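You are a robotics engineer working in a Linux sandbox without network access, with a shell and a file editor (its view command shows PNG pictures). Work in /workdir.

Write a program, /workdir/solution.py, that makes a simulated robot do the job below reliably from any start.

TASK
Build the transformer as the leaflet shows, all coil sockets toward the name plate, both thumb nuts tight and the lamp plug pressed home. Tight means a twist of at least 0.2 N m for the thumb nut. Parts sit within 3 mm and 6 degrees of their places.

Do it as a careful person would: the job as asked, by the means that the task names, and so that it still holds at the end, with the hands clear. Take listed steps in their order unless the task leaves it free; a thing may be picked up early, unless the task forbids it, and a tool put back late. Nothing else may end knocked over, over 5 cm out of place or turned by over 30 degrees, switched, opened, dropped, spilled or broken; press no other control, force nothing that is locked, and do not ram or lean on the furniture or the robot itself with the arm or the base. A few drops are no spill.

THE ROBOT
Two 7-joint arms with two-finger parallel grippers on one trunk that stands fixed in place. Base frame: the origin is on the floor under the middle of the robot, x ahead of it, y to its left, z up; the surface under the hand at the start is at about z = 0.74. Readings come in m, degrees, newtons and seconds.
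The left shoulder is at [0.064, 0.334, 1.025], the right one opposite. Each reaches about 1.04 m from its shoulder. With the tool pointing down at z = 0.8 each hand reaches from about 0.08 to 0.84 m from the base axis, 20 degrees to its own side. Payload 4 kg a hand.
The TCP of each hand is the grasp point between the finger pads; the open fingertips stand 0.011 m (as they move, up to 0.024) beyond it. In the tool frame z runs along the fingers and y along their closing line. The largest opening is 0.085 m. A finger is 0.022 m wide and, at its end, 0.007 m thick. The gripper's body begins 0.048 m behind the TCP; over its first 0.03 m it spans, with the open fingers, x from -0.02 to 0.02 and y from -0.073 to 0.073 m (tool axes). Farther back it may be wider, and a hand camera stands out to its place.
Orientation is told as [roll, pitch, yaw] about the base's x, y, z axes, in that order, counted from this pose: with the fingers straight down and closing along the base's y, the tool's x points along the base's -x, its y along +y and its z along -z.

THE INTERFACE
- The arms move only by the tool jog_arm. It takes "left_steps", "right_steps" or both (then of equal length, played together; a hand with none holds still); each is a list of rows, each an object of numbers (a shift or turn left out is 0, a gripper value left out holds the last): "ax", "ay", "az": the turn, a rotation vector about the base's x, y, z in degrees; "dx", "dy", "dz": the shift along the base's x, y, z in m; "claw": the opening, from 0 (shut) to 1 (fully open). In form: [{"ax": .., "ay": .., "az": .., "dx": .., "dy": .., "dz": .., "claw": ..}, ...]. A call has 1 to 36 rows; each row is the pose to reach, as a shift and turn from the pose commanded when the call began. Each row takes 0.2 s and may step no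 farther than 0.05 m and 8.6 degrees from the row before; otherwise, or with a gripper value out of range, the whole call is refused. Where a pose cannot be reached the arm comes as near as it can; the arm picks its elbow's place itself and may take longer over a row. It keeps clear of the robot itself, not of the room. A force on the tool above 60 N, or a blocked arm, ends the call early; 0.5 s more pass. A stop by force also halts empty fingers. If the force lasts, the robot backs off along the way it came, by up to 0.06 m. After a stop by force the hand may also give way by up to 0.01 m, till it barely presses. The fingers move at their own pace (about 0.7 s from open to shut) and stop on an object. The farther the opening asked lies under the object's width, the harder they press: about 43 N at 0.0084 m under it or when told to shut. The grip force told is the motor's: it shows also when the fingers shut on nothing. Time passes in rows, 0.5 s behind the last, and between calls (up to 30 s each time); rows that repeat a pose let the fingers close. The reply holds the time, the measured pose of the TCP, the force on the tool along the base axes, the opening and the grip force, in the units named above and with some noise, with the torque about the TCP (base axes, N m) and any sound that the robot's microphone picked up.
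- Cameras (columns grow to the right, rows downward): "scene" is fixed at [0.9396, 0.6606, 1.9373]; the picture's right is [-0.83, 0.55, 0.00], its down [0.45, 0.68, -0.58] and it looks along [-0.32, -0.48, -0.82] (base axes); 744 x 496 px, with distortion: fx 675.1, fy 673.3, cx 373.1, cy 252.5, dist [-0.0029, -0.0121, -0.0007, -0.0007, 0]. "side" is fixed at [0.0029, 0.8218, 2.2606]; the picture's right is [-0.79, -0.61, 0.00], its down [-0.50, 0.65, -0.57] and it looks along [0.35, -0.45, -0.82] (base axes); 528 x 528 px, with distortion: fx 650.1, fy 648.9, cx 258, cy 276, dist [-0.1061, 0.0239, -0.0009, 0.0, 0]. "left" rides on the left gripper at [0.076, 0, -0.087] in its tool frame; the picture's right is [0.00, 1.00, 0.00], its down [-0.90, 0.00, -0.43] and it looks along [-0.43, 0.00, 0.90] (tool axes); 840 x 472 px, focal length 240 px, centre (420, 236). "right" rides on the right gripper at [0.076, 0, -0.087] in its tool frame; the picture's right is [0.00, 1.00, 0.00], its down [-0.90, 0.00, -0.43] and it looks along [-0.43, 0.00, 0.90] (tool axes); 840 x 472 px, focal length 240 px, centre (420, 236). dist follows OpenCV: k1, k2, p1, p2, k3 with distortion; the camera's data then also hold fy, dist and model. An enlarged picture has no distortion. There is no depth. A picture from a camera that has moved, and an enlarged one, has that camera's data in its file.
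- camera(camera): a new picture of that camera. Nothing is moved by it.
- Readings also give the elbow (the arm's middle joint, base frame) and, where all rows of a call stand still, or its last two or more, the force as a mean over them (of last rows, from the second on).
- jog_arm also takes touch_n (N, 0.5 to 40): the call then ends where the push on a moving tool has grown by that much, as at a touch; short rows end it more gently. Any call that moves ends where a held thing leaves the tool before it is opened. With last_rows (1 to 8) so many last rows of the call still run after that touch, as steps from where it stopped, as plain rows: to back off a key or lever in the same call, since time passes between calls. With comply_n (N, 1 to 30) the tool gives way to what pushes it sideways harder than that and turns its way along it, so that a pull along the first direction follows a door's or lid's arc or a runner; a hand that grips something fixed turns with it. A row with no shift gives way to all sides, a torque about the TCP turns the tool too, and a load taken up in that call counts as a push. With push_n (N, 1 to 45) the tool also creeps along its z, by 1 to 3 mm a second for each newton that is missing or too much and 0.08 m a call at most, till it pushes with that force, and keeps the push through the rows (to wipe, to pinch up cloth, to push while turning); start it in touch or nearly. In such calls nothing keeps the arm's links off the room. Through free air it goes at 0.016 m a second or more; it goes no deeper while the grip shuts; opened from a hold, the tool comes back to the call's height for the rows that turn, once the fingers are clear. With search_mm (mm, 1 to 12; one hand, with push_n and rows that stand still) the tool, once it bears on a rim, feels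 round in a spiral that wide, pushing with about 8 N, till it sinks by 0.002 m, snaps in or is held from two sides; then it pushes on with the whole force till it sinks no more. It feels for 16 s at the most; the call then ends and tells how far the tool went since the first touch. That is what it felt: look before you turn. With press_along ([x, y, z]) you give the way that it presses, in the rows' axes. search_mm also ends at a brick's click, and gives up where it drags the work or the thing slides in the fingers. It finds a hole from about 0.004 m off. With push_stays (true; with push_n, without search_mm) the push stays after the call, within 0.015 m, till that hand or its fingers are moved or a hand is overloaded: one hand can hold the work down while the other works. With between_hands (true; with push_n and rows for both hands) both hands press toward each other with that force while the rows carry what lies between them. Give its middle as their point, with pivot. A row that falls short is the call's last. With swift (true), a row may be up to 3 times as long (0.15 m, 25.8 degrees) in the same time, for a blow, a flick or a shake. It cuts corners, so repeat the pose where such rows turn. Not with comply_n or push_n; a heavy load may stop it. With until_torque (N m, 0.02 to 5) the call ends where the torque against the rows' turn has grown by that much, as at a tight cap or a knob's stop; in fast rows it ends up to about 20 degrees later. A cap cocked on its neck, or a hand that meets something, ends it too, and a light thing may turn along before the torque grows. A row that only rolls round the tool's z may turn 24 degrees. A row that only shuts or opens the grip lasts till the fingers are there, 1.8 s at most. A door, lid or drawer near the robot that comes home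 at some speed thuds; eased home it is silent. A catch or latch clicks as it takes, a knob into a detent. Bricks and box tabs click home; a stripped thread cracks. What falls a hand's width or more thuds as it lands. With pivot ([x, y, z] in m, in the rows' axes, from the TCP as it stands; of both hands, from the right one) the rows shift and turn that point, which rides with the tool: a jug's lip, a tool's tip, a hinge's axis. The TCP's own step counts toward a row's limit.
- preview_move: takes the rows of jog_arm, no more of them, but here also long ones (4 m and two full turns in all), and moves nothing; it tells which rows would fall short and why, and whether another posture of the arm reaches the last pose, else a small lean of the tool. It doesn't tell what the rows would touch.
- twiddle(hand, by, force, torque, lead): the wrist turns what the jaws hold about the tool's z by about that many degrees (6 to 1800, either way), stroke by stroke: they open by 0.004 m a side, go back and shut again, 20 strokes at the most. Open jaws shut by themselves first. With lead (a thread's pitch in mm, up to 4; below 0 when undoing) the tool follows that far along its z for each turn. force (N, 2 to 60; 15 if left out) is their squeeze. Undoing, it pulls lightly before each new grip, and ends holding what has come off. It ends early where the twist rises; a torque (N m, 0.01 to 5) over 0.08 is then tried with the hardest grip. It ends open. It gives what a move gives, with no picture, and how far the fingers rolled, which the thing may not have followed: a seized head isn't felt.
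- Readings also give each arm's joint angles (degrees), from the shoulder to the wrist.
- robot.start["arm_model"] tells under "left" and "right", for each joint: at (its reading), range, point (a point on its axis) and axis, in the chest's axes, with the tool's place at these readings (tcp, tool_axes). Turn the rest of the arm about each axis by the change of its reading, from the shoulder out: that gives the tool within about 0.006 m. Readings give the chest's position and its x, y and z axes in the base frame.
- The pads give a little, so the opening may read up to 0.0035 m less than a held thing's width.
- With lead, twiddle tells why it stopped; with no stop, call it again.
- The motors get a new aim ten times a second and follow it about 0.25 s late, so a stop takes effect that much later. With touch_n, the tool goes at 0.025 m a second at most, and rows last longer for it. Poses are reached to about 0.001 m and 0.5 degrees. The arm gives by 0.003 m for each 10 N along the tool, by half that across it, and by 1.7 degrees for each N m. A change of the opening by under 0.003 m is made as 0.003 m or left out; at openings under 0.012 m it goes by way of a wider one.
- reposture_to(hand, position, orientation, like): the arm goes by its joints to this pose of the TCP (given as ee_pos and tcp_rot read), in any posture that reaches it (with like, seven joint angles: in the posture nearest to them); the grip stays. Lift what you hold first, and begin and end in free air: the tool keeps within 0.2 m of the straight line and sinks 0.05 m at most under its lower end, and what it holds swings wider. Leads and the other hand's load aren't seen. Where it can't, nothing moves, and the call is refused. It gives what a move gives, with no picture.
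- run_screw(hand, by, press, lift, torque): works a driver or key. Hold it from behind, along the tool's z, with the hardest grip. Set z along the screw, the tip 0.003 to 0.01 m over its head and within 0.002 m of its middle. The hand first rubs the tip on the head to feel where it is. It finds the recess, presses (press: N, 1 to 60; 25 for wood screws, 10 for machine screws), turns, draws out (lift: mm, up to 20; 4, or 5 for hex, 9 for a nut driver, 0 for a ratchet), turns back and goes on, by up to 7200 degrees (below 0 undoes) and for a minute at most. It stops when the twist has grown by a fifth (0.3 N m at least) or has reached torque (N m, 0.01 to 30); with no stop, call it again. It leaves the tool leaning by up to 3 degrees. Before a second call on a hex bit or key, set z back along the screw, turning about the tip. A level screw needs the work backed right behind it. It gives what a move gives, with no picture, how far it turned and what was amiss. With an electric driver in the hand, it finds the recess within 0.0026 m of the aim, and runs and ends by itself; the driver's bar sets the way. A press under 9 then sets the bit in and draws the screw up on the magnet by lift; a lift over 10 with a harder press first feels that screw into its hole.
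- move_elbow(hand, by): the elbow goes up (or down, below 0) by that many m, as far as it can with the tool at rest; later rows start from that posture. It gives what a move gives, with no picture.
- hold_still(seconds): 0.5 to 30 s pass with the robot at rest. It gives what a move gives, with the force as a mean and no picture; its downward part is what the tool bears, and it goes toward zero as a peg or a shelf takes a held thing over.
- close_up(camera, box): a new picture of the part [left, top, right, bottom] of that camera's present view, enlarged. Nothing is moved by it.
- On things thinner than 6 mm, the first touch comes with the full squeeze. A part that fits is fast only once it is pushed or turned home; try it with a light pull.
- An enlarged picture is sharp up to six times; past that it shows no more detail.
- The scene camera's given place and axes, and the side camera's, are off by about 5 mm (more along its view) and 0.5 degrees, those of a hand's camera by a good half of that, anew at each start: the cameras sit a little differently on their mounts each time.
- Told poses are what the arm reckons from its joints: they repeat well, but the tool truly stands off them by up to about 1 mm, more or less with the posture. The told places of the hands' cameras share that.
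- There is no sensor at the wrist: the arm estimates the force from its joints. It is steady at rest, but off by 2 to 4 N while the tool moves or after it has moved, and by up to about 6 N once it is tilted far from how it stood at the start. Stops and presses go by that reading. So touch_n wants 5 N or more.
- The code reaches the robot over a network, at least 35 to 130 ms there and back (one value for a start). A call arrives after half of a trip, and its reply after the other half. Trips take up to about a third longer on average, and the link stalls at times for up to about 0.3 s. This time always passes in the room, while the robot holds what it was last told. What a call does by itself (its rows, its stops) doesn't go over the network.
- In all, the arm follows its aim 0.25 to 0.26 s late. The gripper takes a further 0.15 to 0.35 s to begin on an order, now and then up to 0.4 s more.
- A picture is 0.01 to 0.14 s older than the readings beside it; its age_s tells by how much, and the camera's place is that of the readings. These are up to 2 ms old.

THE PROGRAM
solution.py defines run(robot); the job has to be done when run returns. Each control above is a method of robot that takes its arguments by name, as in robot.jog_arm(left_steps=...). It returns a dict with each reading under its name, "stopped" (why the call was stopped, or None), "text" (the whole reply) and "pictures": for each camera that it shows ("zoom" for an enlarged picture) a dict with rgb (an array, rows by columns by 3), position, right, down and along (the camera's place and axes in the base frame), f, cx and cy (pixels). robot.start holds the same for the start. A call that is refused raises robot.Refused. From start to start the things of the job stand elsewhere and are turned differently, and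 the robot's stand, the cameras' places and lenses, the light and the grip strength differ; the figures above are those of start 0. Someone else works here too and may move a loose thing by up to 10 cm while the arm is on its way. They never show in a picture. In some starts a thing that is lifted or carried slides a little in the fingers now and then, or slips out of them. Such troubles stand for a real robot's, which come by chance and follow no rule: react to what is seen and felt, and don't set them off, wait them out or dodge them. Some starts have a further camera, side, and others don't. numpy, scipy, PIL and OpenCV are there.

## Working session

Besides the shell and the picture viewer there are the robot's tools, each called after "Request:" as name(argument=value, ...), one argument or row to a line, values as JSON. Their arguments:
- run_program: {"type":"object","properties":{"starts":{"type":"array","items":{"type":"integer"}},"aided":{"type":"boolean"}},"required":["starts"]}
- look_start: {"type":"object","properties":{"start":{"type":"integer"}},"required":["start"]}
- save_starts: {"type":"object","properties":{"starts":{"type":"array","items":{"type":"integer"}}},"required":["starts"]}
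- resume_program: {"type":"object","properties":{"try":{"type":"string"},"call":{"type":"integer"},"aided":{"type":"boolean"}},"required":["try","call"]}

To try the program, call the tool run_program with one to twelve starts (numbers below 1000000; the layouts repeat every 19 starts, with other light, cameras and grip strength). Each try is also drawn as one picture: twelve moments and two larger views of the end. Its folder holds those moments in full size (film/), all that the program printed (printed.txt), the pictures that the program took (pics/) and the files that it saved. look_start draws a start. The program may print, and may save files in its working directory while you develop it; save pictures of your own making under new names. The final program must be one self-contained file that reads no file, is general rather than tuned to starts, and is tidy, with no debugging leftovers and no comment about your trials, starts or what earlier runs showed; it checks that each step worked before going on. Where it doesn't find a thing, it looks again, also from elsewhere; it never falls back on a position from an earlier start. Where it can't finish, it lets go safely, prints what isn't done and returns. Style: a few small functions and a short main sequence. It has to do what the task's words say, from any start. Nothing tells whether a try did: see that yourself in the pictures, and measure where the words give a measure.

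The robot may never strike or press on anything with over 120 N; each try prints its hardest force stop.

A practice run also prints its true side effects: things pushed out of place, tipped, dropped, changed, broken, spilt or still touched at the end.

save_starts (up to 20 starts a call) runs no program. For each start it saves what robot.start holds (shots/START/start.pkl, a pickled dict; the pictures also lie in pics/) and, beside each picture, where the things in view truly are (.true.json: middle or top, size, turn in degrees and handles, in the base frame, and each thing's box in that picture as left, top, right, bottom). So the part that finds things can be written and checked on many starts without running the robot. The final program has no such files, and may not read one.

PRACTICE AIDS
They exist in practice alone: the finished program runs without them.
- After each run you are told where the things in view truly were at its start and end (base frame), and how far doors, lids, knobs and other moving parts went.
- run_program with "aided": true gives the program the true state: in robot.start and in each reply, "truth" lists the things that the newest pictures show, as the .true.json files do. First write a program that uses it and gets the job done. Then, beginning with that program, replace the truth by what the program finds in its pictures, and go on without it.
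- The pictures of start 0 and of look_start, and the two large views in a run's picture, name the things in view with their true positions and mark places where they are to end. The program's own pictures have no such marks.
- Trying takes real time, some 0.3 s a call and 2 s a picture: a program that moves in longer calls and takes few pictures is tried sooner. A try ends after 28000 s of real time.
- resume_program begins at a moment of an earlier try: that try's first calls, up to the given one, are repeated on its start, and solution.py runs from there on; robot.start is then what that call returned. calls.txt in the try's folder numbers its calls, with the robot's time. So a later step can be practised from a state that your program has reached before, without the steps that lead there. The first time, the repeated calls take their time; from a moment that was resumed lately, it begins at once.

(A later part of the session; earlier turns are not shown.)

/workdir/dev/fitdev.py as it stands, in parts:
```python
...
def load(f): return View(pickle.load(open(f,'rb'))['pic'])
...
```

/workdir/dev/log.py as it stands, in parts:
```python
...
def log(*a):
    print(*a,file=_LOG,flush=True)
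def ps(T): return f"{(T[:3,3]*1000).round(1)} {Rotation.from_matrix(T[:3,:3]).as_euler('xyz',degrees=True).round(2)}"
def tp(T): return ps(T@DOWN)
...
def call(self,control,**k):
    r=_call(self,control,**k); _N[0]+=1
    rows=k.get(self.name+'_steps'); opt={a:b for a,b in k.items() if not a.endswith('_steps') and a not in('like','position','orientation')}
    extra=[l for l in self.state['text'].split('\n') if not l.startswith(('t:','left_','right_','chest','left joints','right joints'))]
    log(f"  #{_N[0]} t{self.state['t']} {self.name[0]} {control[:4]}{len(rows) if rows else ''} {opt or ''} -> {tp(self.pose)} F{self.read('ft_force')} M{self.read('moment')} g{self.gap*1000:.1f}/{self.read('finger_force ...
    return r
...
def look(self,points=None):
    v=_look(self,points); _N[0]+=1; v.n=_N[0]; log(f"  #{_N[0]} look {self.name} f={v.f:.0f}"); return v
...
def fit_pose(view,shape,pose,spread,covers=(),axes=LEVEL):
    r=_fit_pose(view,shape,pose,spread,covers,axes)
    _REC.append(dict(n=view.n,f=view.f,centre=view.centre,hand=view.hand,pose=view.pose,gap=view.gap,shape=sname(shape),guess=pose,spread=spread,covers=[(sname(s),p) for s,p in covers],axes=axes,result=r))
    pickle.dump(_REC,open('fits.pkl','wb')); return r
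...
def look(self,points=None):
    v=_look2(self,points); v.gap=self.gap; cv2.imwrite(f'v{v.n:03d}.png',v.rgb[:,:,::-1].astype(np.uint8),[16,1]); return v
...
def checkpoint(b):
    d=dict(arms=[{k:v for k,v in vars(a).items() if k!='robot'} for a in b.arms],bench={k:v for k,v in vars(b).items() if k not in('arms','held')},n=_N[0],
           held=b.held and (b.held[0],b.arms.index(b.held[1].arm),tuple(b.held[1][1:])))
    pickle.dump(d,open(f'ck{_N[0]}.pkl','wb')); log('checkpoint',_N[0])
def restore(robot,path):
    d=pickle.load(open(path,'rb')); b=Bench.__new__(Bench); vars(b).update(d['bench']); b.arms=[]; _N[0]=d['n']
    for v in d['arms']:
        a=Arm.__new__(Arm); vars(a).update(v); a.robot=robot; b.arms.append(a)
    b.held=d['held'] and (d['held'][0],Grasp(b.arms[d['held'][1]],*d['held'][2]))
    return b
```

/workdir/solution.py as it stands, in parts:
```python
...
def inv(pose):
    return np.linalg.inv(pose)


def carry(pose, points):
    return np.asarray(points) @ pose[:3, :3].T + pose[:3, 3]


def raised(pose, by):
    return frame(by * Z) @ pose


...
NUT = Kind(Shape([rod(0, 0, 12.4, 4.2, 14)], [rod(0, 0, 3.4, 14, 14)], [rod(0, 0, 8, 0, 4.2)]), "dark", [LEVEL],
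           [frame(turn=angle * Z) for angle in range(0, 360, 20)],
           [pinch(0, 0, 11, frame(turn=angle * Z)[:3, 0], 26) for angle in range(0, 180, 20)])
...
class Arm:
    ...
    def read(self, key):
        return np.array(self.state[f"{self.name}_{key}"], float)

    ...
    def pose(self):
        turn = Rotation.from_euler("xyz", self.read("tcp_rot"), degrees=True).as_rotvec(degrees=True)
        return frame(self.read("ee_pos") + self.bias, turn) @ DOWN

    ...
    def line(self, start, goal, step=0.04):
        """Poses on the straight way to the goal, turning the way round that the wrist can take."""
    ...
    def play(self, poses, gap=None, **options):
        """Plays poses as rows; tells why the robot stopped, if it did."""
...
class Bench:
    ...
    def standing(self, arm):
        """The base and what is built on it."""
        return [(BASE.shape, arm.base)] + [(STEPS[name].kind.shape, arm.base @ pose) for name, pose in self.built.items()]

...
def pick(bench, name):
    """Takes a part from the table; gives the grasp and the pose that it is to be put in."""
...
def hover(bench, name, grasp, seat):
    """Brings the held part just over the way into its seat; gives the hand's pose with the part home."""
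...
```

```bash
cd /workdir && cat dev/log.py dev/t_six.py dev/build.sh dev/truth.py dev/pl.py dev/mont.py; ls runs/012_start0 | head -50
```

```text
# ---- dev logging
import pickle, time, json, warnings; warnings.simplefilter("ignore")
np.set_printoptions(precision=2,suppress=True,linewidth=220)
_LOG=open('log.txt','w'); _N=[0]; _T0=time.time(); _SAVE=[True]
def log(*a):
    print(*a,file=_LOG,flush=True)
def ps(T): return f"{(T[:3,3]*1000).round(1)} {Rotation.from_matrix(T[:3,:3]).as_euler('xyz',degrees=True).round(2)}"
def tp(T): return ps(T@DOWN)
_call=Arm.call
def call(self,control,**k):
    r=_call(self,control,**k); _N[0]+=1
    rows=k.get(self.name+'_steps'); opt={a:b for a,b in k.items() if not a.endswith('_steps') and a not in('like','position','orientation')}
    extra=[l for l in self.state['text'].split('\n') if not l.startswith(('t:','left_','right_','chest','left joints','right joints'))]
    log(f"  #{_N[0]} t{self.state['t']} {self.name[0]} {control[:4]}{len(rows) if rows else ''} {opt or ''} -> {tp(self.pose)} F{self.read('ft_force')} M{self.read('moment')} g{self.gap*1000:.1f}/{self.read('finger_force')}",*extra)
    return r
Arm.call=call
_look=Arm.look
def look(self,points=None):
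    v=_look(self,points); _N[0]+=1; v.n=_N[0]; log(f"  #{_N[0]} look {self.name} f={v.f:.0f}"); return v
Arm.look=look
def overlay(sight,x,img=None):
    view,shape,place,covers=sight; pose,eye=place(x),view.pose[:3,3]
    img=np.ascontiguousarray(view.rgb[:,:,::-1].astype(np.uint8)) if img is None else img
    seen=np.flatnonzero(shape.seen_from(carry(inv(pose),eye)))
    for cover,at in covers: seen=seen[~cover.hides(carry(inv(at)@pose,shape.points[seen]),carry(inv(at),eye))]
    for u in view.pixels(carry(pose,shape.points[seen])):
        if abs(u).max()<5000: cv2.circle(img,(int(round(u[0]*8)),int(round(u[1]*8))),7,(255,0,255),-1,cv2.LINE_AA,3)
    return img
def sname(shape):
    for n,v in globals().items():
        if v is shape or isinstance(v,Kind) and v.shape is shape: return n
    return 'X'
_fit=fit; _BEST={}
def fit(sights,spread):
    t=time.time(); x,q=_fit(sights,spread)
    log(f"     fit {'+'.join(sname(s.shape) for s in sights)} q={q:.2f} x={x} n={len(gather(sights,x,0.5)[0])} {time.time()-t:.1f}s")
    for s in sights:
        key=f"f{getattr(s.view,'n',0):03d}_{sname(s.shape)}"
        if _SAVE[0] and q>=_BEST.get(key,0)-0.03: _BEST[key]=q; cv2.imwrite(key+'.jpg',overlay(s,x),[1,90])
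    return x,q

_plan=plan
def plan(bench,name):
    t=time.time(); g,goal=_plan(bench,name); log(f"   plan {name} at {ps(bench.loose[name])}: {g.arm.name} w{g.width*1000:.0f} {tp(g.pose)} -> {tp(goal@inv(g.hold))} {time.time()-t:.1f}s"); return g,goal
_fp=find_parts
def find_parts(bench,arm,views):
    pickle.dump([(v.rgb.astype(np.uint8),v.f,v.centre,v.hand,v.pose) for v in views]+[arm.base,bench.leaflet],open(f'survey{_N[0]}.pkl','wb')); _fp(bench,arm,views)
    log('   found',{n[:7]:(carry(p,STEPS[n].kind.shape.middle)[:2]*1000).round().astype(int).tolist() for n,p in bench.loose.items()})

def print(*a,file=None,flush=False,_p=print):
    if file is None: _p('>>',*a,file=_LOG,flush=True)
    _p(*a,file=file,flush=flush)
_REC=[]
_fit_pose=fit_pose
def fit_pose(view,shape,pose,spread,covers=(),axes=LEVEL):
    r=_fit_pose(view,shape,pose,spread,covers,axes)
    _REC.append(dict(n=view.n,f=view.f,centre=view.centre,hand=view.hand,pose=view.pose,gap=view.gap,shape=sname(shape),guess=pose,spread=spread,covers=[(sname(s),p) for s,p in covers],axes=axes,result=r))
    pickle.dump(_REC,open('fits.pkl','wb')); return r
_look2=Arm.look
def look(self,points=None):
    v=_look2(self,points); v.gap=self.gap; cv2.imwrite(f'v{v.n:03d}.png',v.rgb[:,:,::-1].astype(np.uint8),[16,1]); return v
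Arm.look=look
def checkpoint(b):
    d=dict(arms=[{k:v for k,v in vars(a).items() if k!='robot'} for a in b.arms],bench={k:v for k,v in vars(b).items() if k not in('arms','held')},n=_N[0],
           held=b.held and (b.held[0],b.arms.index(b.held[1].arm),tuple(b.held[1][1:])))
    pickle.dump(d,open(f'ck{_N[0]}.pkl','wb')); log('checkpoint',_N[0])
def restore(robot,path):
    d=pickle.load(open(path,'rb')); b=Bench.__new__(Bench); vars(b).update(d['bench']); b.arms=[]; _N[0]=d['n']
    for v in d['arms']:
        a=Arm.__new__(Arm); vars(a).update(v); a.robot=robot; b.arms.append(a)
    b.held=d['held'] and (d['held'][0],Grasp(b.arms[d['held'][1]],*d['held'][2]))
    return b
def run(robot):
    b=Bench(robot); take_stock(b)
    for n in list(STEPS)[:6]:
        log('==',n); checkpoint(b); persist(b,n); log('built',n,ps(b.built[n]))
    checkpoint(b)
#!/bin/bash
cd /workdir; cat src/*.py > solution.py; cp solution.py dev/sol.py
for f in "$@"; do cat dev/$f.py >> solution.py; done
python3 -c "import ast;ast.parse(open('solution.py').read())"
import json,glob,numpy as np
def layout(s):
    out={}
    for f in sorted(glob.glob(f'/workdir/shots/{s%19}/pics/*.true.json')):
        for t in json.load(open(f))['things']: out[(t['name'],tuple(t['centre']))]=t
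    return list(out.values())
import pickle,sys,glob,time,re
sys.path.insert(0,'/workdir/dev')
from sol import *
from truth import layout
np.set_printoptions(precision=0,suppress=True,linewidth=200)
class R: pass
TN={'horseshoe core':'core','iron yoke':'yoke'}
def make(s):
    r=R(); r.start=dict(pickle.load(open(f'/workdir/shots/{s}/start.pkl','rb'))); b=Bench(r); L=layout(s)
    lf=[t for t in L if 'transformer leaflet' in t['name']]; res=[t for t in L if t['name']=='blue resistor']; h=[t for t in L if t['name']=='lamp holder']
    KN={1:(.635,.04),2:(.585,-.11),9:(.61,-.01),15:(.61,-.01),16:(.61,-.01)}
    c=KN[s] if s in KN else np.array(h[0]['centre'])+(-.055,.28,0) if h else np.array(res[0]['centre'])+(.098,-.617,0)
    for a in b.arms:
        a.base=frame((c[0],c[1],.74)); r.start[a.name+'_ee_pos']=a.home[:3,3]; r.start[a.name+'_tcp_rot']=[0,0,180]
    b.holder=frame((c[0]+.055,c[1]-.28,.74))
    LF={0:(850,-68,1),1:(843,118,-5),2:(792,-165,2),3:(774,-185,8),4:(850,50,-1),5:(781,-60,0),6:(792,-167,2),7:(790,100,-4),8:(849,-60,1),12:(857,140,-3),14:(840,130,9)}
    if s in LF: b.leaflet=frame((LF[s][0]*MM,LF[s][1]*MM,.74),LF[s][2]*Z)@frame(turn=90*X)
    if lf: b.leaflet=frame((*lf[0]['centre'][:2],.74),(lf[0]['yaw']+90)*Z)@frame((-.097,0,0),90*X)
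    nuts=sorted([t for t in L if t['name']=='thumb nut' and abs(t['centre'][1])<.5],key=lambda t:t['centre'][1])
    for t in L:
        n=TN.get(t['name'],t['name'])
        if n=='thumb nut': n='right nut' if t is nuts[0] else 'left nut'
        if n in STEPS: k=STEPS[n].kind; b.loose[n]=lying(k.shape,k.rests[0],np.array([*t['centre'][:2],.74]),t['yaw']+90)
    return b
def desc(g,goal):
    at=goal@inv(g.hold); f=lambda T:f"{heading(T[:,1])-90:.0f}/{np.degrees(np.arccos(-T[2,2].clip(-1,1))):.0f}"
    return f"{g.arm.name[0]}{g.width*1000:.0f}:{f(g.pose)}>{f(at)}"
if __name__=='__main__':
  for s in range(19):
    b=make(s); out=[]; t=time.time()
    for n in STEPS:
        if n not in b.loose: out.append(n+' unseen'); b.built[n]=seat_of(n); continue
        try:
            g,goal=plan(b,n); d=desc(g,goal)
            if apart(goal,g.arm.base@seat_of(n))[0]>.005:
                b.loose[n]=goal; g,goal=plan(b,n); d='*'+d+'+'+desc(g,goal)
        except Setback as e: d='FAIL'
        out.append(n[:3]+' '+d); del b.loose[n]; b.built[n]=seat_of(n)
    print(s,'leaf' if b.leaflet is not None else '',' '.join(out),f'{time.time()-t:.1f}s')
import sys
from PIL import Image
# mont.py out cols [r] files...
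out=sys.argv[1]; cols=int(sys.argv[2]); fs=sys.argv[3:]; rot=False; sc=1.0
if fs[0]=='r': rot=True; fs=fs[1:]
if fs[0].startswith('s='): sc=float(fs[0][2:]); fs=fs[1:]
ims=[Image.open(f).convert('RGB') for f in fs]
if rot: ims=[i.rotate(180) for i in ims]
if sc!=1: ims=[i.resize((int(i.width*sc),int(i.height*sc)),Image.LANCZOS) for i in ims]
w=max(i.width for i in ims); h=max(i.height for i in ims)
W=Image.new('RGB',(w*cols,h*((len(ims)+cols-1)//cols)))
for j,im in enumerate(ims): W.paste(im,((j%cols)*w,(j//cols)*h))
W.save(out)
calls.txt
ck125.pkl
ck145.pkl
ck167.pkl
ck184.pkl
ck203.pkl
ck219.pkl
ck26.pkl
f008_PADS.jpg
f009_BASE.jpg
f012_PADS.jpg
f013_BASE.jpg
f021_PADS.jpg
f022_BASE.jpg
f025_PADS.jpg
f026_BASE.jpg
f031_CORE.jpg
f035_CORE.jpg
f039_BASE.jpg
f039_CORE.jpg
f044_BASE.jpg
f044_CORE.jpg
f050_BASE.jpg
f050_CORE.jpg
f071_CORE.jpg
f075_CORE.jpg
f078_BASE.jpg
f078_CORE.jpg
f084_BASE.jpg
f084_CORE.jpg
f090_BASE.jpg
f090_CORE.jpg
f111_CORE.jpg
f115_CORE.jpg
f118_BASE.jpg
f118_CORE.jpg
f125_BASE.jpg
f125_CORE.jpg
f130_RED.jpg
f134_RED.jpg
f138_BASE.jpg
f138_CORE.jpg
f138_RED.jpg
f145_BASE.jpg
f145_CORE.jpg
f145_RED.jpg
f147_GREEN.jpg
f152_GREEN.jpg
f156_GREEN.jpg
f160_BASE.jpg
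```

```bash
cd /workdir && sed -n '/== core/,/== red/p' runs/012_start0/log.txt | cut -c1-260
```

```text
== core
checkpoint 26
   plan core at [738.5 242.3 739.4] [ 0.   0.  97.5]: left w20 [738.5 242.3 771.7] [   0.    -0.  -172.5] -> [633.3 -10.4 782.9] [ 0.22 -0.05 89.79] 0.0s
  #27 t71.8 r jog_22  -> [ 300.3 -500.6 1050. ] [  0.1   0.4 179.9] F[ 1.6 -1.  -2.2] M[-0.11  0.07 -0.05] g85.2/0.0
  #28 t72.9 r jog_3  -> [ 300.5 -500.3 1049.8] [  0.1   0.3 180. ] F[ 1.5 -1.  -2.1] M[-0.11  0.09 -0.05] g85.2/0.1
  #29 t77.9 l jog_22  -> [738.3 242.6 841.1] [  -0.2    0.3 -172.3] F[-0.6  0.5  1.2] M[-0.09 -0.07  0.02] g85.2/0.0
  #30 t78.8 l jog_2  -> [738.2 242.4 841.3] [  -0.2    0.3 -172.3] F[-0.7  0.4  1.1] M[-0.1  -0.09  0.01] g85.2/0.1
  #31 look left f=493
     fit CORE q=0.84 x=[-0.62  0.3  -0.57 -0.   -0.15 -1.98] n=334 0.1s
     fit CORE q=0.03 x=[-1.61  6.1  -0.01  0.    0.   -1.  ] n=492 0.1s
     fit CORE q=0.84 x=[-0.62  0.3  -0.57 -0.   -0.15 -1.98] n=334 0.1s
     fit CORE q=0.03 x=[-1.09  6.59 -0.04  0.   -0.01 -0.59] n=491 0.1s
   plan core at [738.  242.6 738.8] [-0.15  0.02 95.52]: left w20 [737.9 242.6 771.1] [   0.     -0.   -174.48] -> [633.3 -10.4 782.9] [ 0.2  -0.21 89.79] 0.0s
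  #32 t81.9 l jog_7  -> [738.6 242.9 806. ] [   0.    -0.1 -174.6] F[ 0.7 -0.2  1.3] M[-0.07  0.14  0.04] g37.9/0.1
  #33 t84.9 l jog_12 {'touch_n': 8} -> [737.9 242.7 771.3] [   0.    -0.1 -174.6] F[-1.  -1.   0.7] M[ 0.02 -0.17 -0.04] g37.9/0.0
  #34 t86.9 l jog_4  -> [737.8 242.8 771.5] [   0.     0.  -174.5] F[-2.2 -0.4  2.3] M[ 0.06 -0.52  0.03] g19.9/41.1
  #35 look left f=400
     fit CORE q=0.82 x=[-0.42  0.06  0.29  0.22 -0.01 -0.02] n=193 0.1s
  #36 t88.8 l jog_6  -> [738.  242.9 796. ] [   0.    -0.1 -174.5] F[ 0.1 -0.5 -6.8] M[0.04 0.08 0.05] g19.9/40.9
  #37 t94.0 l jog_22  -> [632.4 -11.3 832.5] [ 0.6 -0.2 89.6] F[ 0.   1.4 -5. ] M[-0.17 -0.01 -0.06] g19.9/41.3
  #38 t94.9 l jog_2  -> [632.8 -11.3 833.1] [ 0.6 -0.2 89.6] F[ 0.1  1.5 -5. ] M[-0.18  0.01 -0.09] g19.9/41.8
  #39 look left f=381
     fit CORE q=0.75 x=[ 0.18 -0.08  6.12  0.04 -0.56 -0.05] n=224 0.1s
     fit BASE q=0.52 x=[ 0.18 -0.34 -0.04 -0.    0.05  0.04] n=313 0.1s
  #40 t97.0 l jog_6  -> [633.2 -10.6 815.8] [ 0.4  0.5 89.6] F[-0.5 -0.2 -6. ] M[ 0.04  0.05 -0.01] g19.9/41.4
  #41 t99.5 l jog_10 {'touch_n': 8} -> [634.3 -10.2 806.8] [ 0.5  0.6 90.1] F[-2.2  2.2 -0.4] M[-0.06 -0.05  0.09] g19.9/41.4
  #42 t101.3 l jog_6  -> [633.6 -11.1 826.9] [ 0.5  0.5 90.1] F[-0.3 -1.3 -5.7] M[ 0.42 -0.12 -0.03] g19.9/41.2
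  #43 t103.1 l jog_6  -> [633.4 -11.  838.8] [ 0.3  0.1 89.6] F[-0.8  0.2 -5.8] M[ 0.02 -0.09  0.01] g19.9/40.7
  #44 look left f=400
     fit CORE q=0.75 x=[-0.16  0.01  0.57 -0.12  0.05  0.02] n=224 0.1s
     fit BASE q=0.53 x=[ 0.12 -0.08 -0.03  0.04  0.08  0.01] n=338 0.1s
  #45 t105.1 l jog_6  -> [634.2 -10.8 815.9] [ 0.6  0.4 89.6] F[-1.4 -1.  -5.1] M[ 0.11 -0.14 -0.03] g19.9/41.2
  #46 t107.7 l jog_10 {'touch_n': 8} -> [633.9 -10.3 806.8] [ 0.3  0.1 90.1] F[ 0.5  2.3 -1.9] M[0.11 0.07 0.08] g19.9/41.5
  #47 t108.8 l jog_9 {'touch_n': 8} -> [633.1 -10.2 805.1] [ 0.3  0.1 90. ] F[ 0.3  0.7 -5. ] M[ 0.18 -0.16  0.04] g19.9/41.8 stopped in row 3 (left hand): the force on the tool changed by as much as was asked; the commanded pose now lies on the row's line, as
  #48 t110.6 l jog_6  -> [633.2 -10.7 830.7] [ 0.3  0.2 90. ] F[-0.5  0.2 -5.3] M[-0.06 -0.07 -0.06] g19.9/42.0
  #49 t112.3 l jog_6  -> [633.2 -10.6 840.3] [ 0.3  0.2 89.5] F[-0.5  0.1 -4.9] M[ 0.03 -0.13  0.02] g19.9/41.3
  #50 look left f=400
     fit CORE q=0.77 x=[-0.03  0.01 -0.44  0.03 -0.03  0.01] n=224 0.1s
     fit BASE q=0.53 x=[ 0.03 -0.04  0.19  0.04  0.09  0.  ] n=342 0.1s
  #51 t114.6 l jog_7  -> [633.3 -10.9 815.1] [ 0.6  0.6 89.5] F[-0.5  0.7 -4.4] M[-0.19 -0.05  0.05] g19.9/41.4
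  #52 t117.2 l jog_10 {'touch_n': 8} -> [634.1 -10.4 806.7] [ 0.3  0.3 90.1] F[ 0.8  3.2 -0.9] M[-0.17  0.04 -0.01] g19.9/41.1
  #53 t118.9 l jog_6  -> [633.3 -11.4 827.4] [ 0.3  0.2 90. ] F[-0.4 -0.4 -4.9] M[ 0.02 -0.16 -0.02] g19.9/41.4
>> core: the core doesn't go into its place
  #54 t123.4 l jog_19  -> [583.  189.5 802.9] [ 0.4  0.2 90.1] F[ 0.3 -0.6 -6.5] M[ 0.1   0.08 -0.01] g19.9/41.5
  #55 t126.2 l jog_11 {'touch_n': 8} -> [583.2 189.1 776.9] [-0.1  0.5 90.1] F[ 0.9  0.3 -4.9] M[-0.09  0.13 -0.03] g19.9/41.7
  #56 t127.9 l jog_4  -> [583.2 189.1 776.9] [-0.1  0.5 90.1] F[0.4 0.2 0.6] M[-0.01 -0.09  0.02] g29.5/0.1
  #57 t130.3 l jog_9  -> [583.3 188.6 826.4] [-0.1  0.5 90.1] F[-0.3 -0.7  0.5] M[ 0.1   0.   -0.13] g29.5/0.1
  #58 t132.0 l jog_4  -> [583.3 188.6 826.4] [-0.1  0.5 90.1] F[-0.3 -0.7  0.4] M[ 0.11 -0.03 -0.13] g38.4/0.0
  #59 t134.4 l jog_9  -> [583.6 189.2 876.1] [-0.1  0.5 90.1] F[ 0.1 -0.5 -1.3] M[ 0.08  0.04 -0.08] g38.4/0.1
  #60 t139.0 l jog_17  -> [ 459.3  170.  1039. ] [  0.2   0.3 179.7] F[-0.4  1.1  0.2] M[-0.17 -0.05 -0.02] g85.2/0.0
  #61 look left f=240
  #62 t142.1 l jog_12  -> [ 660.2  170.1 1038.6] [  -0.1   14.8 -179.8] F[-0.9  0.  -0.1] M[-0.05 -0.15 -0.14] g85.2/0.1
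  #63 look left f=240
  #64 t147.1 l jog_22  -> [ 300.3  499.1 1050.4] [  0.   -0.1 180. ] F[-0.3 -0.9  0.3] M[ 0.25  0.06 -0.08] g85.2/0.1
  #65 t151.3 r jog_18  -> [ 459.5 -169.9 1039.5] [  0.1   0.2 179.9] F[-0.2 -2.1 -2.2] M[ 0.36 -0.1  -0.03] g85.2/0.0
  #66 look right f=240
  #67 t154.4 r jog_12  -> [ 659.9 -170.  1039.5] [   0.1   14.9 -179.9] F[-1.3  0.7 -2.3] M[-0.12 -0.17 -0.07] g85.2/0.2
  #68 look right f=240
   found {'left nu': [611, 268], 'yoke': [521, 334], 'core': [584, 190], 'right n': [609, -269], 'green c': [754, 48], 'yellow ': [596, -188], 'red coi': [713, 153], 'clamp b': [446, 47], 'lamp pl': [436, -132]}
   plan core at [584.2 189.7 738.5] [0. 0. 0.]: left w20 [584.2 189.7 770.9] [ 0. -0. 90.] -> [633.3 -10.4 782.9] [ 0.22 -0.05 89.79] 0.0s
  #69 t161.5 r jog_22  -> [ 300.  -499.8 1050. ] [  -0.3   -0.2 -179.8] F[ 1.4 -1.8 -2.2] M[0.45 0.22 0.02] g85.2/0.0
  #70 t166.3 l jog_21  -> [584.2 190.3 840.2] [ 0.1  0.1 89.9] F[-1.4  0.4  1.6] M[-0.14 -0.21  0.07] g85.2/0.1
  #71 look left f=493
     fit CORE q=0.76 x=[-0.53 -1.03 -0.85  0.03  0.09  0.17] n=336 0.1s
     fit CORE q=0.03 x=[-6.01  5.22  0.01  0.   -0.    0.08] n=486 0.1s
     fit CORE q=0.76 x=[-0.53 -1.03 -0.85  0.03  0.09  0.17] n=336 0.1s
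     fit CORE q=0.03 x=[-4.87  5.23  0.04 -0.   -0.   -0.19] n=488 0.1s
   plan core at [583.6 188.7 737.7] [0.03 0.09 0.17]: left w20 [583.7 188.7 770. ] [ 0.   -0.   90.17] -> [633.3 -10.4 782.9] [ 0.12 -0.03 89.79] 0.0s
  #72 t169.4 l jog_7  -> [583.6 188.4 805.4] [ 0.   0.1 89.9] F[-0.5 -0.2 -0.4] M[0.05 0.07 0.1 ] g37.6/0.0
  #73 t172.5 l jog_13 {'touch_n': 8} -> [583.5 188.9 770.2] [ 0.1  0.1 90.4] F[-1.5 -1.   0.9] M[ 0.2  -0.13  0.05] g37.6/0.1
  #74 t174.5 l jog_4  -> [583.5 188.9 770.2] [ 0.1  0.1 90.4] F[-2.1 -0.4  1.8] M[ 0.   -0.19 -0.03] g19.9/42.7
  #75 look left f=399
     fit CORE q=0.83 x=[-0.42 -0.03  0.91 -0.07 -0.17  0.18] n=195 0.1s
  #76 t176.4 l jog_6  -> [583.5 189.3 794.9] [ 0.1  0.1 90.4] F[-1.1 -0.3 -5.7] M[ 0.04 -0.09 -0.02] g19.9/43.4
  #77 t180.9 l jog_19  -> [633.  -10.6 833.5] [-0.1 -0.  89.9] F[-0.8  0.3 -4.2] M[-0.08 -0.05  0.03] g19.9/43.3
  #78 look left f=380
     fit CORE q=0.80 x=[ 0.08 -0.01 -0.1   0.17  0.01 -0.02] n=195 0.0s
     fit BASE q=0.51 x=[ 0.15 -0.15 -0.02 -0.    0.06  0.02] n=322 0.1s
  #79 t182.9 l jog_6  -> [634.3 -11.1 809.4] [-0.1 -0.  89.9] F[ 1.   0.2 -5. ] M[0.05 0.2  0.04] g19.9/42.6
  #80 t185.5 l jog_10 {'touch_n': 8} -> [633.5 -10.3 800.4] [ 0.5  0.2 90. ] F[-0.8  3.7 -1.4] M[-0.22 -0.09  0.06] g19.9/43.0
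  #81 t186.7 l jog_9 {'touch_n': 8} -> [633.1 -10.  792.8] [ 0.6 -0.  90. ] F[ 2.   2.1 -6.6] M[ 0.08  0.07 -0.2 ] g19.9/42.8 stopped in row 3 (left hand): the force on the tool changed by as much as was asked; the commanded pose now lies on the row's line, as
  #82 t188.6 l jog_7  -> [633.  -11.4 824.5] [ 0.6  0.2 89.9] F[ 0.8  0.5 -5.5] M[-0.11  0.1  -0.08] g19.9/43.0
  #83 t190.4 l jog_6  -> [632.9 -11.  833.6] [ 0.3  0.4 90.4] F[-1.1  0.6 -5.8] M[-0.08 -0.01 -0.13] g19.9/43.2
  #84 look left f=382
     fit CORE q=0.80 x=[-0.03  0.03  0.05 -0.01  0.28 -0.11] n=193 0.0s
     fit BASE q=0.53 x=[ 0.1  -0.17 -0.13 -0.02  0.06  0.07] n=321 0.1s
  #85 t192.4 l jog_6  -> [634.1 -10.4 809.4] [ 0.2 -0.1 89.8] F[-0.1 -1.  -4.6] M[ 0.11 -0.01 -0.01] g19.9/43.4
  #86 t195.0 l jog_10 {'touch_n': 8} -> [633.8 -10.1 800.4] [ 0.1 -0.  89.9] F[-1.2  2.4 -2.1] M[-0.06 -0.19 -0.09] g19.9/42.9
  #87 t196.1 l jog_9 {'touch_n': 8} -> [633.4 -10.2 799.5] [ 0.2 -0.1 89.9] F[-1.   0.9 -5.8] M[ 0.09 -0.1  -0.03] g19.9/42.7 stopped in row 3 (left hand): the force on the tool changed by as much as was asked; the commanded pose now lies on the row's line, as
  #88 t197.9 l jog_6  -> [632.6 -11.1 824.1] [ 0.6 -0.4 89.9] F[-0.6  0.6 -5.6] M[-0.04  0.03 -0.08] g19.9/42.5
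  #89 t199.6 l jog_6  -> [633.9 -10.3 834. ] [ 0.2 -0.1 89.9] F[-0.4  0.5 -5.6] M[-0.16 -0.01 -0.06] g19.9/43.4
  #90 look left f=380
     fit CORE q=0.77 x=[ 0.05  0.02 -0.25  0.03 -0.15  0.01] n=195 0.1s
     fit BASE q=0.54 x=[ 0.17  0.13 -0.06 -0.02  0.08  0.03] n=335 0.1s
  #91 t201.9 l jog_7  -> [632.8 -10.7 809.1] [ 0.2 -0.1 89.9] F[-2.6 -0.2 -5.8] M[ 0.03 -0.33 -0.06] g19.9/42.8
  #92 t204.4 l jog_10 {'touch_n': 8} -> [633.9 -10.3 800.5] [ 0.2 -0.  89.9] F[-4.2  0.7 -0.3] M[-0.05 -0.4   0.04] g19.9/43.3
  #93 t206.2 l jog_6  -> [634.3 -10.6 821.3] [ 0.2 -0.1 89.9] F[-0.8  0.9 -5.5] M[-0.14  0.04 -0.06] g19.9/42.5
>> core: the core doesn't go into its place
  #94 t210.9 l jog_20  -> [542.7 189.2 796.7] [ 0.1 -0.  89.8] F[-0.3 -1.  -6. ] M[ 0.13 -0.1   0.05] g19.9/42.8
  #95 t213.1 l jog_11 {'touch_n': 8} -> [543.2 188.8 777.1] [-0.1  0.1 90.4] F[-0.9  0.  -4.6] M[ 0.03 -0.06 -0.07] g19.9/42.9 stopped in row 8 (left hand): the force on the tool changed by as much as was asked; the commanded pose now lies on the row's line, a
  #96 t214.9 l jog_4  -> [543.2 188.7 777. ] [-0.1  0.1 90.4] F[-1.   0.1  0.3] M[ 0.02 -0.17 -0.06] g29.5/0.0
  #97 t217.2 l jog_9  -> [543.2 188.8 827.2] [-0.1  0.1 90.4] F[-1.1 -0.2  0.2] M[ 0.03 -0.24 -0.12] g29.5/0.1
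  #98 t219.4 l jog_4  -> [543.2 188.8 827.1] [-0.1  0.1 90.4] F[-1.1 -0.3  0.3] M[ 0.03 -0.24 -0.14] g38.4/0.2
  #99 t221.7 l jog_9  -> [543.2 189.  877.2] [-0.1  0.1 90.4] F[0.1 1.9 0.2] M[-0.37  0.08  0.02] g38.4/0.0
  #100 t226.3 l jog_17  -> [ 459.7   60.3 1038.3] [ -0.1   0.3 179.7] F[-0.9  0.1  0.2] M[ 0.02 -0.01 -0.1 ] g85.2/0.1
  #101 look left f=240
  #102 t229.4 l jog_12  -> [ 660.4   59.9 1039. ] [  0.   14.9 179.9] F[-0.1 -0.9  0.4] M[ 0.08  0.01 -0.06] g85.2/0.0
  #103 look left f=240
  #104 t234.4 l jog_22  -> [ 299.2  500.4 1050.1] [   0.     0.  -179.8] F[-0.1  0.1 -0.2] M[ 0.07 -0.02  0.02] g85.2/0.0
  #105 t235.4 l jog_2  -> [ 299.4  500.3 1049.9] [   0.    -0.1 -179.8] F[-0.2  0.  -0.3] M[ 0.06 -0.03  0.03] g85.2/0.1
  #106 t240.2 r jog_21  -> [ 460.2  -60.3 1039.4] [   0.   -0. -180.] F[ 1.7 -2.2 -0.5] M[ 0.25  0.08 -0.19] g85.2/0.1
  #107 look right f=240
  #108 t243.3 r jog_12  -> [ 659.8  -59.8 1039.5] [   0.    15.1 -179.9] F[ 1.8 -1.3 -1.7] M[0.12 0.1  0.16] g85.2/0.2
  #109 look right f=240
   found {'left nu': [613, 269], 'yoke': [521, 334], 'right n': [608, -269], 'red coi': [716, 155], 'core': [544, 188], 'green c': [754, 49], 'clamp b': [448, 50], 'yellow ': [598, -191], 'lamp pl': [434, -136]}
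   plan core at [544.  187.5 738.5] [0. 0. 0.]: right w20 [544.  187.5 770.9] [  0.  -0. -90.] -> [635.4 -10.4 783.7] [  0.    -0.01 -90.11] 0.0s
  #110 t249.4 r jog_18  -> [543.9 187.2 840.5] [  0.  -0. -90.] F[ 1.7 -0.8 -0.7] M[ 0.05  0.12 -0.08] g85.2/0.0
  #111 look right f=485
     fit CORE q=0.83 x=[ 1.42 -0.17  0.08  0.08 -0.12  0.33] n=336 0.1s
     fit CORE q=0.06 x=[-5.52 -5.92  0.01 -0.   -0.   -0.2 ] n=488 0.1s
     fit CORE q=0.83 x=[ 1.42 -0.17  0.08  0.08 -0.12  0.33] n=336 0.1s
     fit CORE q=0.06 x=[-5.53 -5.95  0.01 -0.   -0.   -0.18] n=488 0.1s
   plan core at [545.5 187.4 738.6] [ 0.08 -0.12  0.33]: right w20 [545.5 187.4 771. ] [  0.    -0.   -89.67] -> [635.4 -10.3 783.7] [ -0.12  -0.09 -90.11] 0.0s
  #112 t252.7 r jog_7  -> [545.6 187.8 806. ] [  0.  -0. -90.] F[ 0.1 -0.6 -3. ] M[ 0.15 -0.06  0.13] g38.4/0.1
  #113 t255.9 r jog_13 {'touch_n': 8} -> [545.3 187.4 770.8] [  0.   -0.  -89.4] F[-1.2 -0.1 -2.1] M[-0.11 -0.34  0.01] g38.4/0.0
  #114 t257.8 r jog_4  -> [545.2 187.5 771. ] [  0.   -0.  -89.4] F[-1.9 -0.4 -1. ] M[-0.09 -0.37 -0.06] g19.9/42.8
  #115 look right f=387
     fit CORE q=0.88 x=[ 0.49  0.08 -0.41  0.06 -0.25  0.2 ] n=193 0.1s
  #116 t259.8 r jog_6  -> [545.3 187.6 796. ] [  0.   -0.  -89.4] F[ 1.3 -1.5 -6.6] M[ 0.01 -0.09  0.05] g19.9/42.5
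  #117 t264.2 r jog_19  -> [635.5 -10.9 832.7] [  0.1  -0.  -89.9] F[ 1.1 -1.2 -7. ] M[ 0.05  0.09 -0.15] g19.9/42.5
  #118 look right f=366
     fit CORE q=0.79 x=[0.05 0.   0.3  0.08 0.24 0.04] n=195 0.1s
     fit BASE q=0.55 x=[-0.35  0.86  0.88 -0.    0.07 -0.03] n=307 0.1s
  #119 t266.2 r jog_6  -> [634.6 -10.3 811. ] [  0.1  -0.  -89.9] F[ 0.6 -1.8 -7. ] M[ 0.23  0.07 -0.02] g19.9/42.5
  #120 t268.8 r jog_10 {'touch_n': 8} -> [635.5 -10.5 801.2] [ -0.3  -0.  -90. ] F[ 1.1 -3.3 -3.6] M[ 0.12 -0.09 -0.06] g19.9/43.1
  #121 t271.2 r jog_9 {'touch_n': 8} -> [634.8 -10.5 783.1] [ -0.4  -0.1 -89.9] F[ 0.3 -5.  -3.8] M[ 0.37  0.1  -0.08] g19.9/42.5
  #122 t273.4 r jog_4  -> [634.7 -10.5 783.1] [ -0.4  -0.2 -89.9] F[ 0.8 -2.  -1. ] M[ 0.32 -0.07 -0.04] g29.5/0.1
  #123 t275.7 r jog_9  -> [634.6  -9.4 832.3] [ -0.4  -0.2 -89.9] F[ 0.6 -2.  -1.1] M[ 0.19  0.04 -0.05] g29.5/0.2
  #124 t277.7 r jog_4  -> [634.6  -9.7 832.1] [ -0.1  -0.4 -90. ] F[ 0.7 -1.5 -1.4] M[ 0.11  0.1  -0.18] g85.2/0.0
  #125 look right f=543
     fit CORE q=0.63 x=[-0.37 -0.37 -0.78 -0.64  0.24 -0.08] n=295 0.1s
     fit BASE q=0.44 x=[-0.24  0.35  0.73 -0.05  0.06 -0.02] n=634 0.1s
built core [-0.3 -1.1 10.5] [-0.59  0.18 -0.06]
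== red coil
```

```bash
cd /workdir && grep -m1 "stopped in row 3" runs/012_start0/log.txt | cut -c150-900; sed -n '/== clamp bar/,$p' runs/012_start0/log.txt | cut -c1-200; tail -3 runs/012_start0/calls.txt | cut -c1-200
cat > dev/resume.sh <<'EOF'
#!/bin/bash
# resume.sh ckpath tails...
cd /workdir; ck=$1; shift
dev/build.sh log "$@"
python3 - "$ck" <<'P'
import sys,base64,zlib,pickle
d=pickle.load(open(sys.argv[1],'rb'))
for a in d['arms']:
    a['state']={k:v for k,v in a['state'].items() if k not in('pictures','arm_model','truth')}
open('/workdir/solution.py','a').write("\nimport base64,zlib\nopen('ck.pkl','wb').write(zlib.decompress(base64.b64decode(%r)))\n"%base64.b64encode(zlib.compress(pickle.dumps(d))).decode() if False else "\nimport base64,zlib\n_CK=zlib.decompress(base64.b64decode(%r))\n"%base64.b64encode(zlib.compress(pickle.dumps({**d,'arms':[{**a,'wide':{**a['wide'],'rgb':a['wide']['rgb']*0}} for a in d['arms']]}))).decode())
P
EOF
chmod +x dev/resume.sh
python3 - <<'EOF'
s=open('/workdir/dev/log.py').read()
s=s.replace("def restore(robot,path):\n    d=pickle.load(open(path,'rb'));","def restore(robot):\n    d=pickle.loads(_CK);")
open('/workdir/dev/log.py','w').write(s)
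EOF
cat > dev/t_nut.py <<'EOF'
def run(robot):
    b=restore(robot); name='left nut'
    grasp,seat=pick(b,name); arm=grasp.arm
    at=hover(b,name,grasp,seat); log('home',tp(at)); checkpoint(b)
    arm.play(arm.line(arm.pose,raised(at,0.004),0.0015)+[raised(at,0.004)]*2,touch_n=7)
    log('above home',(arm.pose[2,3]-at[2,3])*1000)
    def see():
        v=arm.look(carry(seat,NUT.shape.skin*2+[0,0,0.005]))
        p,q=fit_pose(v,NUT.shape,arm.pose@b.held[1].hold,(2,2,4,1,1,0.1),b.standing(arm)); log('nut',ps(inv(arm.base)@p))
    see()
    for i in range(4):
        arm.call('twiddle',hand=arm.name,by=720,lead=1.0,torque=0.3)
        log('above home',(arm.pose[2,3]-at[2,3])*1000); see()
EOF
dev/resume.sh runs/012_start0/ck219.pkl t_nut; ls -la solution.py
```

```text
hand): the force on the tool changed by as much as was asked; the commanded pose now lies on the row's line, as far along as the tool got
== clamp bar
checkpoint 203
   plan clamp bar at [447.7  49.5 738.5] [  0.   0. 120.]: left w22 [447.7  49.5 764.8] [ 0.  0. 30.] -> [633.6 -10.5 868.8] [ 0.22 -0.05 89.79] 0.0s
  #204 t453.3 l jog_14  -> [447.9  49.8 834.7] [-0.3 -0.  30. ] F[-2.  -0.2  0.2] M[-0.02 -0.21 -0.02] g85.2/0.1
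  #205 look left f=343
     fit BAR q=0.91 x=[-1.2  -0.95  0.01  0.04 -0.06 -2.56] n=328 0.1s
     fit BAR q=0.01 x=[-0.41  1.69  0.    0.   -0.   -1.58] n=465 0.1s
     fit BAR q=0.91 x=[-1.2  -0.95  0.01  0.04 -0.06 -2.56] n=328 0.1s
     fit BAR q=0.01 x=[-0.42  1.69 -0.    0.    0.   -1.6 ] n=465 0.1s
   plan clamp bar at [446.5  48.6 738.6] [  0.07   0.   -62.56]: left w22 [446.5  48.6 764.8] [ 0.   -0.   27.44] -> [633.6 -10.5 868.8] [ 0.21  0.02 89.79] 0.0s
  #206 t456.6 l jog_7  -> [446.2  47.7 799.4] [ 0.4 -0.2 27.6] F[-0.4  0.2  0.4] M[-0.02  0.06 -0.01] g40.0/0.1
  #207 t459.6 l jog_12 {'touch_n': 8} -> [446.3  49.1 765.1] [ 0.2  0.2 27.6] F[ 1.4 -0.1  1.4] M[-0.07  0.33  0.07] g40.0/0.1
  #208 t461.4 l jog_4  -> [446.2  49.1 765.2] [-0.3 -0.  27.6] F[0.9 0.5 1.3] M[-0.08  0.14  0.05] g22.1/42.9
  #209 look left f=332
     fit BAR q=0.93 x=[ 0.41 -0.01  0.66  0.01 -0.52  0.07] n=250 0.1s
  #210 t463.3 l jog_6  -> [446.2  49.3 789.9] [-0.3 -0.  27.6] F[-0.4  0.1 -2.5] M[ 0.07  0.05 -0.08] g22.1/43.1
  #211 t467.1 l jog_16  -> [634.3 -10.2 921.8] [ 0.3  0.7 89.6] F[-0.7 -1.9 -0.2] M[ 0.27 -0.08 -0.06] g22.1/42.8
  #212 look left f=331
     fit BAR q=0.88 x=[ 0.1   0.    0.49  0.01  0.21 -0.02] n=252 0.1s
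     fit BASE+CORE+RED+GREEN+YELLOW+YOKE q=0.48 x=[ 0.14  0.41  0.3  -0.19  0.23 -0.1 ] n=640 0.2s
  #213 t469.2 l jog_6  -> [634.1  -8.6 897.9] [ 0.7  0.4 89.6] F[ 0.1  0.  -1.3] M[0.   0.11 0.04] g22.1/42.7
  #214 t471.8 l jog_10 {'touch_n': 8} -> [634.2  -9.8 886.9] [ 0.3  0.7 90.1] F[-0.9 -0.9 -0.6] M[ 0.2  -0.04  0.04] g22.1/43.2
  #215 t474.1 l jog_9 {'touch_n': 8} -> [634.   -8.6 870. ] [ 0.3  0.5 89.6] F[ 0.2 -0.4  0.8] M[ 0.1   0.07 -0.04] g22.1/43.0
  #216 t475.9 l jog_4  -> [634.   -8.5 869.7] [ 0.3  0.5 89.6] F[ 0.4 -0.2  0.5] M[0.03 0.07 0.  ] g31.2/0.0
  #217 t478.2 l jog_9  -> [634.1  -8.1 919.6] [ 0.3  0.5 89.6] F[ 0.6 -0.6  0.3] M[ 0.04  0.18 -0.01] g31.2/0.1
  #218 t480.4 l jog_4  -> [634.1  -8.1 919.6] [ 0.3  0.5 89.6] F[ 0.7 -0.5  0.5] M[ 0.03  0.2  -0.03] g85.2/0.1
  #219 look left f=415
     fit BAR q=0.88 x=[ 0.54  1.1  -0.28  0.48  0.06 -0.21] n=310 0.1s
     fit BASE+CORE+RED+GREEN+YELLOW+YOKE q=0.55 x=[ 0.23  0.41  0.44 -0.18  0.03  0.06] n=928 0.2s
built clamp bar [  0.2   0.4 103.3] [ 0.66  0.03 -0.27]
checkpoint 219
217 478.2 s jog_arm
218 480.4 s jog_arm
219 480.5 s close_up
-rw-r--r-- 1 agent agent 62853 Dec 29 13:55 solution.py
```

Request:
resume_program(
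  try="012_start0",
  call=219,
)

```text
start 0: the program ran to its end; ended at 699 s after 20 calls; force stops 0; side effects: none; picture: runs/013_start0/film.png
truly, at the start (base frame, m): horseshoe core middle [0.739, 0.243, 0.776], turned -174.0 degrees; red coil middle [0.715, 0.154, 0.764], turned 140.0 degrees; green coil middle [0.755, 0.05, 0.752], turned 74.0 degrees; yellow coil middle [0.597, -0.187, 0.752], turned 168.0 degrees; iron yoke middle [0.522, 0.334, 0.75], turned 81.0 degrees; clamp bar middle [0.448, 0.048, 0.745], turned -152.0 degrees; thumb nut middle [0.613, 0.269, 0.747], turned -151.0 degrees; thumb nut middle [0.608, -0.269, 0.747], turned 101.0 degrees; lamp plug middle [0.437, -0.134, 0.749], turned -129.0 degrees; blue resistor middle [0.537, 0.607, 0.765], turned -90.0 degrees; white link plug middle [0.599, 0.607, 0.765], turned -90.0 degrees
truly, at the end (base frame, m): horseshoe core middle [0.635, -0.01, 0.788], turned 90.0 degrees; red coil middle [0.632, 0.025, 0.796], turned -90.0 degrees; green coil middle [0.632, -0.045, 0.784], turned -90.0 degrees; yellow coil middle [0.621, -0.045, 0.808], turned -90.0 degrees; iron yoke middle [0.635, -0.01, 0.834], turned -90.0 degrees; clamp bar middle [0.635, -0.009, 0.849], turned -90.0 degrees; thumb nut middle [0.635, 0.072, 0.861], turned -89.0 degrees; thumb nut middle [0.608, -0.269, 0.747], turned 101.0 degrees; lamp plug middle [0.437, -0.134, 0.749], turned -129.0 degrees; transformer leaflet middle [0.948, -0.063, 0.873], turned -88.0 degrees; lamp holder middle [0.69, -0.29, 0.75], turned -90.0 degrees
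```

```bash
cd /workdir && cut -c1-520 runs/013_start0/log.txt; ls runs/013_start0; cat runs/013_start0/printed.txt | head
```

```text
   plan left nut at [612.5 268.8 738.5] [0. 0. 0.]: left w26 [612.5 268.8 765.6] [ 0. -0. 90.] -> [633.9  71.5 879.6] [  0.06  -0.21 149.79] 0.1s
  #220 t484.2 l jog_15  -> [612.9 268.4 835.2] [ 0.4 -0.  90. ] F[-0.5 -0.6  0.4] M[ 0.13  0.01 -0.02] g85.2/0.1
  #221 look left f=1436
     fit NUT q=0.82 x=[-0.84  0.03  0.34 -0.02 -0.05  4.15] n=121 0.0s
     fit NUT q=0.82 x=[-0.84  0.03  0.34 -0.02 -0.05  4.15] n=121 0.0s
     fit NUT q=0.82 x=[-0.84  0.03  0.34 -0.02 -0.05  4.15] n=121 0.0s
     fit NUT q=0.82 x=[-0.84  0.03  0.34 -0.02 -0.05  4.15] n=121 0.0s
   plan left nut at [611.7 268.9 738.9] [-0.05  0.03 94.15]: left w26 [611.7 268.9 765.9] [ 0.   -0.   84.15] -> [634.   71.5 879.6] [  0.12  -0.23 149.79] 0.1s
  #222 t487.2 l jog_7  -> [611.3 268.8 801.7] [-0.2 -0.1 84.4] F[ 0.  -0.5  1.1] M[ 0.11 -0.07 -0.06] g43.9/0.1
  #223 t490.3 l jog_13 {'touch_n': 8} -> [611.7 268.9 765.4] [-0.3 -0.1 84. ] F[ 0.1 -0.7  0.8] M[0.08 0.09 0.  ] g43.9/0.1
  #224 t492.3 l jog_4  -> [611.8 269.  765.6] [ 0.   0.3 84. ] F[ 0.6 -0.9  1.3] M[ 0.28  0.08 -0.02] g26.0/41.4
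  #225 look left f=1442
     fit NUT q=0.88 x=[ 0.72  0.09 -1.2  -0.22  0.91 -0.01] n=121 0.0s
  #226 t494.2 l jog_6  -> [611.7 268.9 790.7] [ 0.   0.3 84. ] F[ 0.  -0.8 -0.1] M[ 0.1  -0.04 -0.13] g26.0/41.5
  #227 t497.6 l jog_14  -> [633.6  71.3 920.3] [ -0.1  -1.7 149.7] F[-0.7 -0.3  1.3] M[ 0.09 -0.06  0.09] g26.0/41.4
  #228 look left f=709
     fit NUT q=0.86 x=[-0.03 -0.09  0.11  0.11  0.21  0.12] n=121 0.0s
     fit BASE+CORE+RED+GREEN+YELLOW+YOKE+BAR q=0.70 x=[-0.11  0.49  0.27 -0.12 -0.07 -0.08] n=772 0.2s
  #229 t499.8 l jog_6  -> [633.5  73.  896.8] [  0.   -0.8 149.7] F[-0.1  0.4  1. ] M[-0.03  0.04  0.11] g26.0/41.8
home [633.5  72.4 878.7] [  0.07  -1.23 149.83]
checkpoint 229
  #230 t502.7 l jog_12 {'touch_n': 7} -> [633.8  71.9 885.7] [  0.   -1.2 149.7] F[-1.5  0.7  6.1] M[-0.06  0.15 -0.04] g26.0/41.2
above home 7.018866274480562
  #231 look left f=886
     fit NUT q=0.81 x=[-0.13 -0.39  0.08 -0.66 -1.2  -0.01] n=121 0.0s
nut [  0.2  81.8 121.2] [  0.22   1.51 159.79]
  #232 t563.7 l twid {'hand': 'left', 'by': 720, 'lead': 1.0, 'torque': 0.3} -> [634.6  71.7 884.2] [  1.1  -1.2 150. ] F[-0.6 -0.6  0.7] M[ 0.14 -0.03 -0.03] g38.4/0.0 fingers rolled: 720.0 strokes: 6
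above home 5.518866274480505
  #233 look left f=878
     fit NUT q=0.84 x=[-0.84  0.68 -1.16  0.79 -1.34  0.  ] n=121 0.0s
nut [  0.   82.4 118.5] [ -0.1    0.95 160.11]
  #234 t624.8 l twid {'hand': 'left', 'by': 720, 'lead': 1.0, 'torque': 0.3} -> [633.9  72.5 881.8] [  0.7  -1.4 149.7] F[-0.7  0.9  0.4] M[-0.22 -0.01 -0.02] g37.9/0.1 fingers rolled: 720.0 strokes: 6
above home 3.1188662744805473
  #235 look left f=863
     fit NUT q=0.82 x=[-0.31 -0.46 -0.62  0.71 -1.65  0.  ] n=121 0.0s
nut [ -0.1  82.2 116.6] [ -0.57   1.14 159.8 ]
  #236 t686.2 l twid {'hand': 'left', 'by': 720, 'lead': 1.0, 'torque': 0.3} -> [634.4  71.6 880.3] [  1.3  -1.2 149.5] F[0.5 1.  0.9] M[-0.12  0.1  -0.05] g37.9/0.1 fingers rolled: 720.0 strokes: 6
above home 1.6188662744804905
  #237 look left f=859
     fit NUT q=0.80 x=[-0.59  0.7  -0.94  1.36 -1.72  0.  ] n=121 0.0s
nut [  0.1  82.3 114.8] [ -0.57   1.06 159.6 ]
  #238 t699.0 l twid {'hand': 'left', 'by': 720, 'lead': 1.0, 'torque': 0.3} -> [634.3  71.3 880.5] [  0.9  -0.8 135.9] F[ 0.3 -1.   0.7] M[0.13 0.18 0.  ] g37.9/0.0 fingers rolled: 8.0 strokes: 2 stopped: the twist at the wrist rose to the torque asked for
above home 1.8188662744804684
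  #239 look left f=859
     fit NUT q=0.83 x=[-0.17  0.64 -0.74  0.7  -1.5  -0.  ] n=121 0.0s
nut [  0.5  81.9 115.2] [ -0.5    1.23 145.99]
calls.txt
ck229.pkl
f221_NUT.jpg
f225_NUT.jpg
f228_BAR.jpg
f228_BASE.jpg
f228_CORE.jpg
f228_GREEN.jpg
f228_NUT.jpg
f228_RED.jpg
f228_YELLOW.jpg
f228_YOKE.jpg
f231_NUT.jpg
f233_NUT.jpg
f235_NUT.jpg
f237_NUT.jpg
f239_NUT.jpg
film
film.png
fits.pkl
log.txt
pics
printed.txt
solution.py
v221.png
v225.png
v228.png
v231.png
v233.png
v235.png
v237.png
v239.png
```

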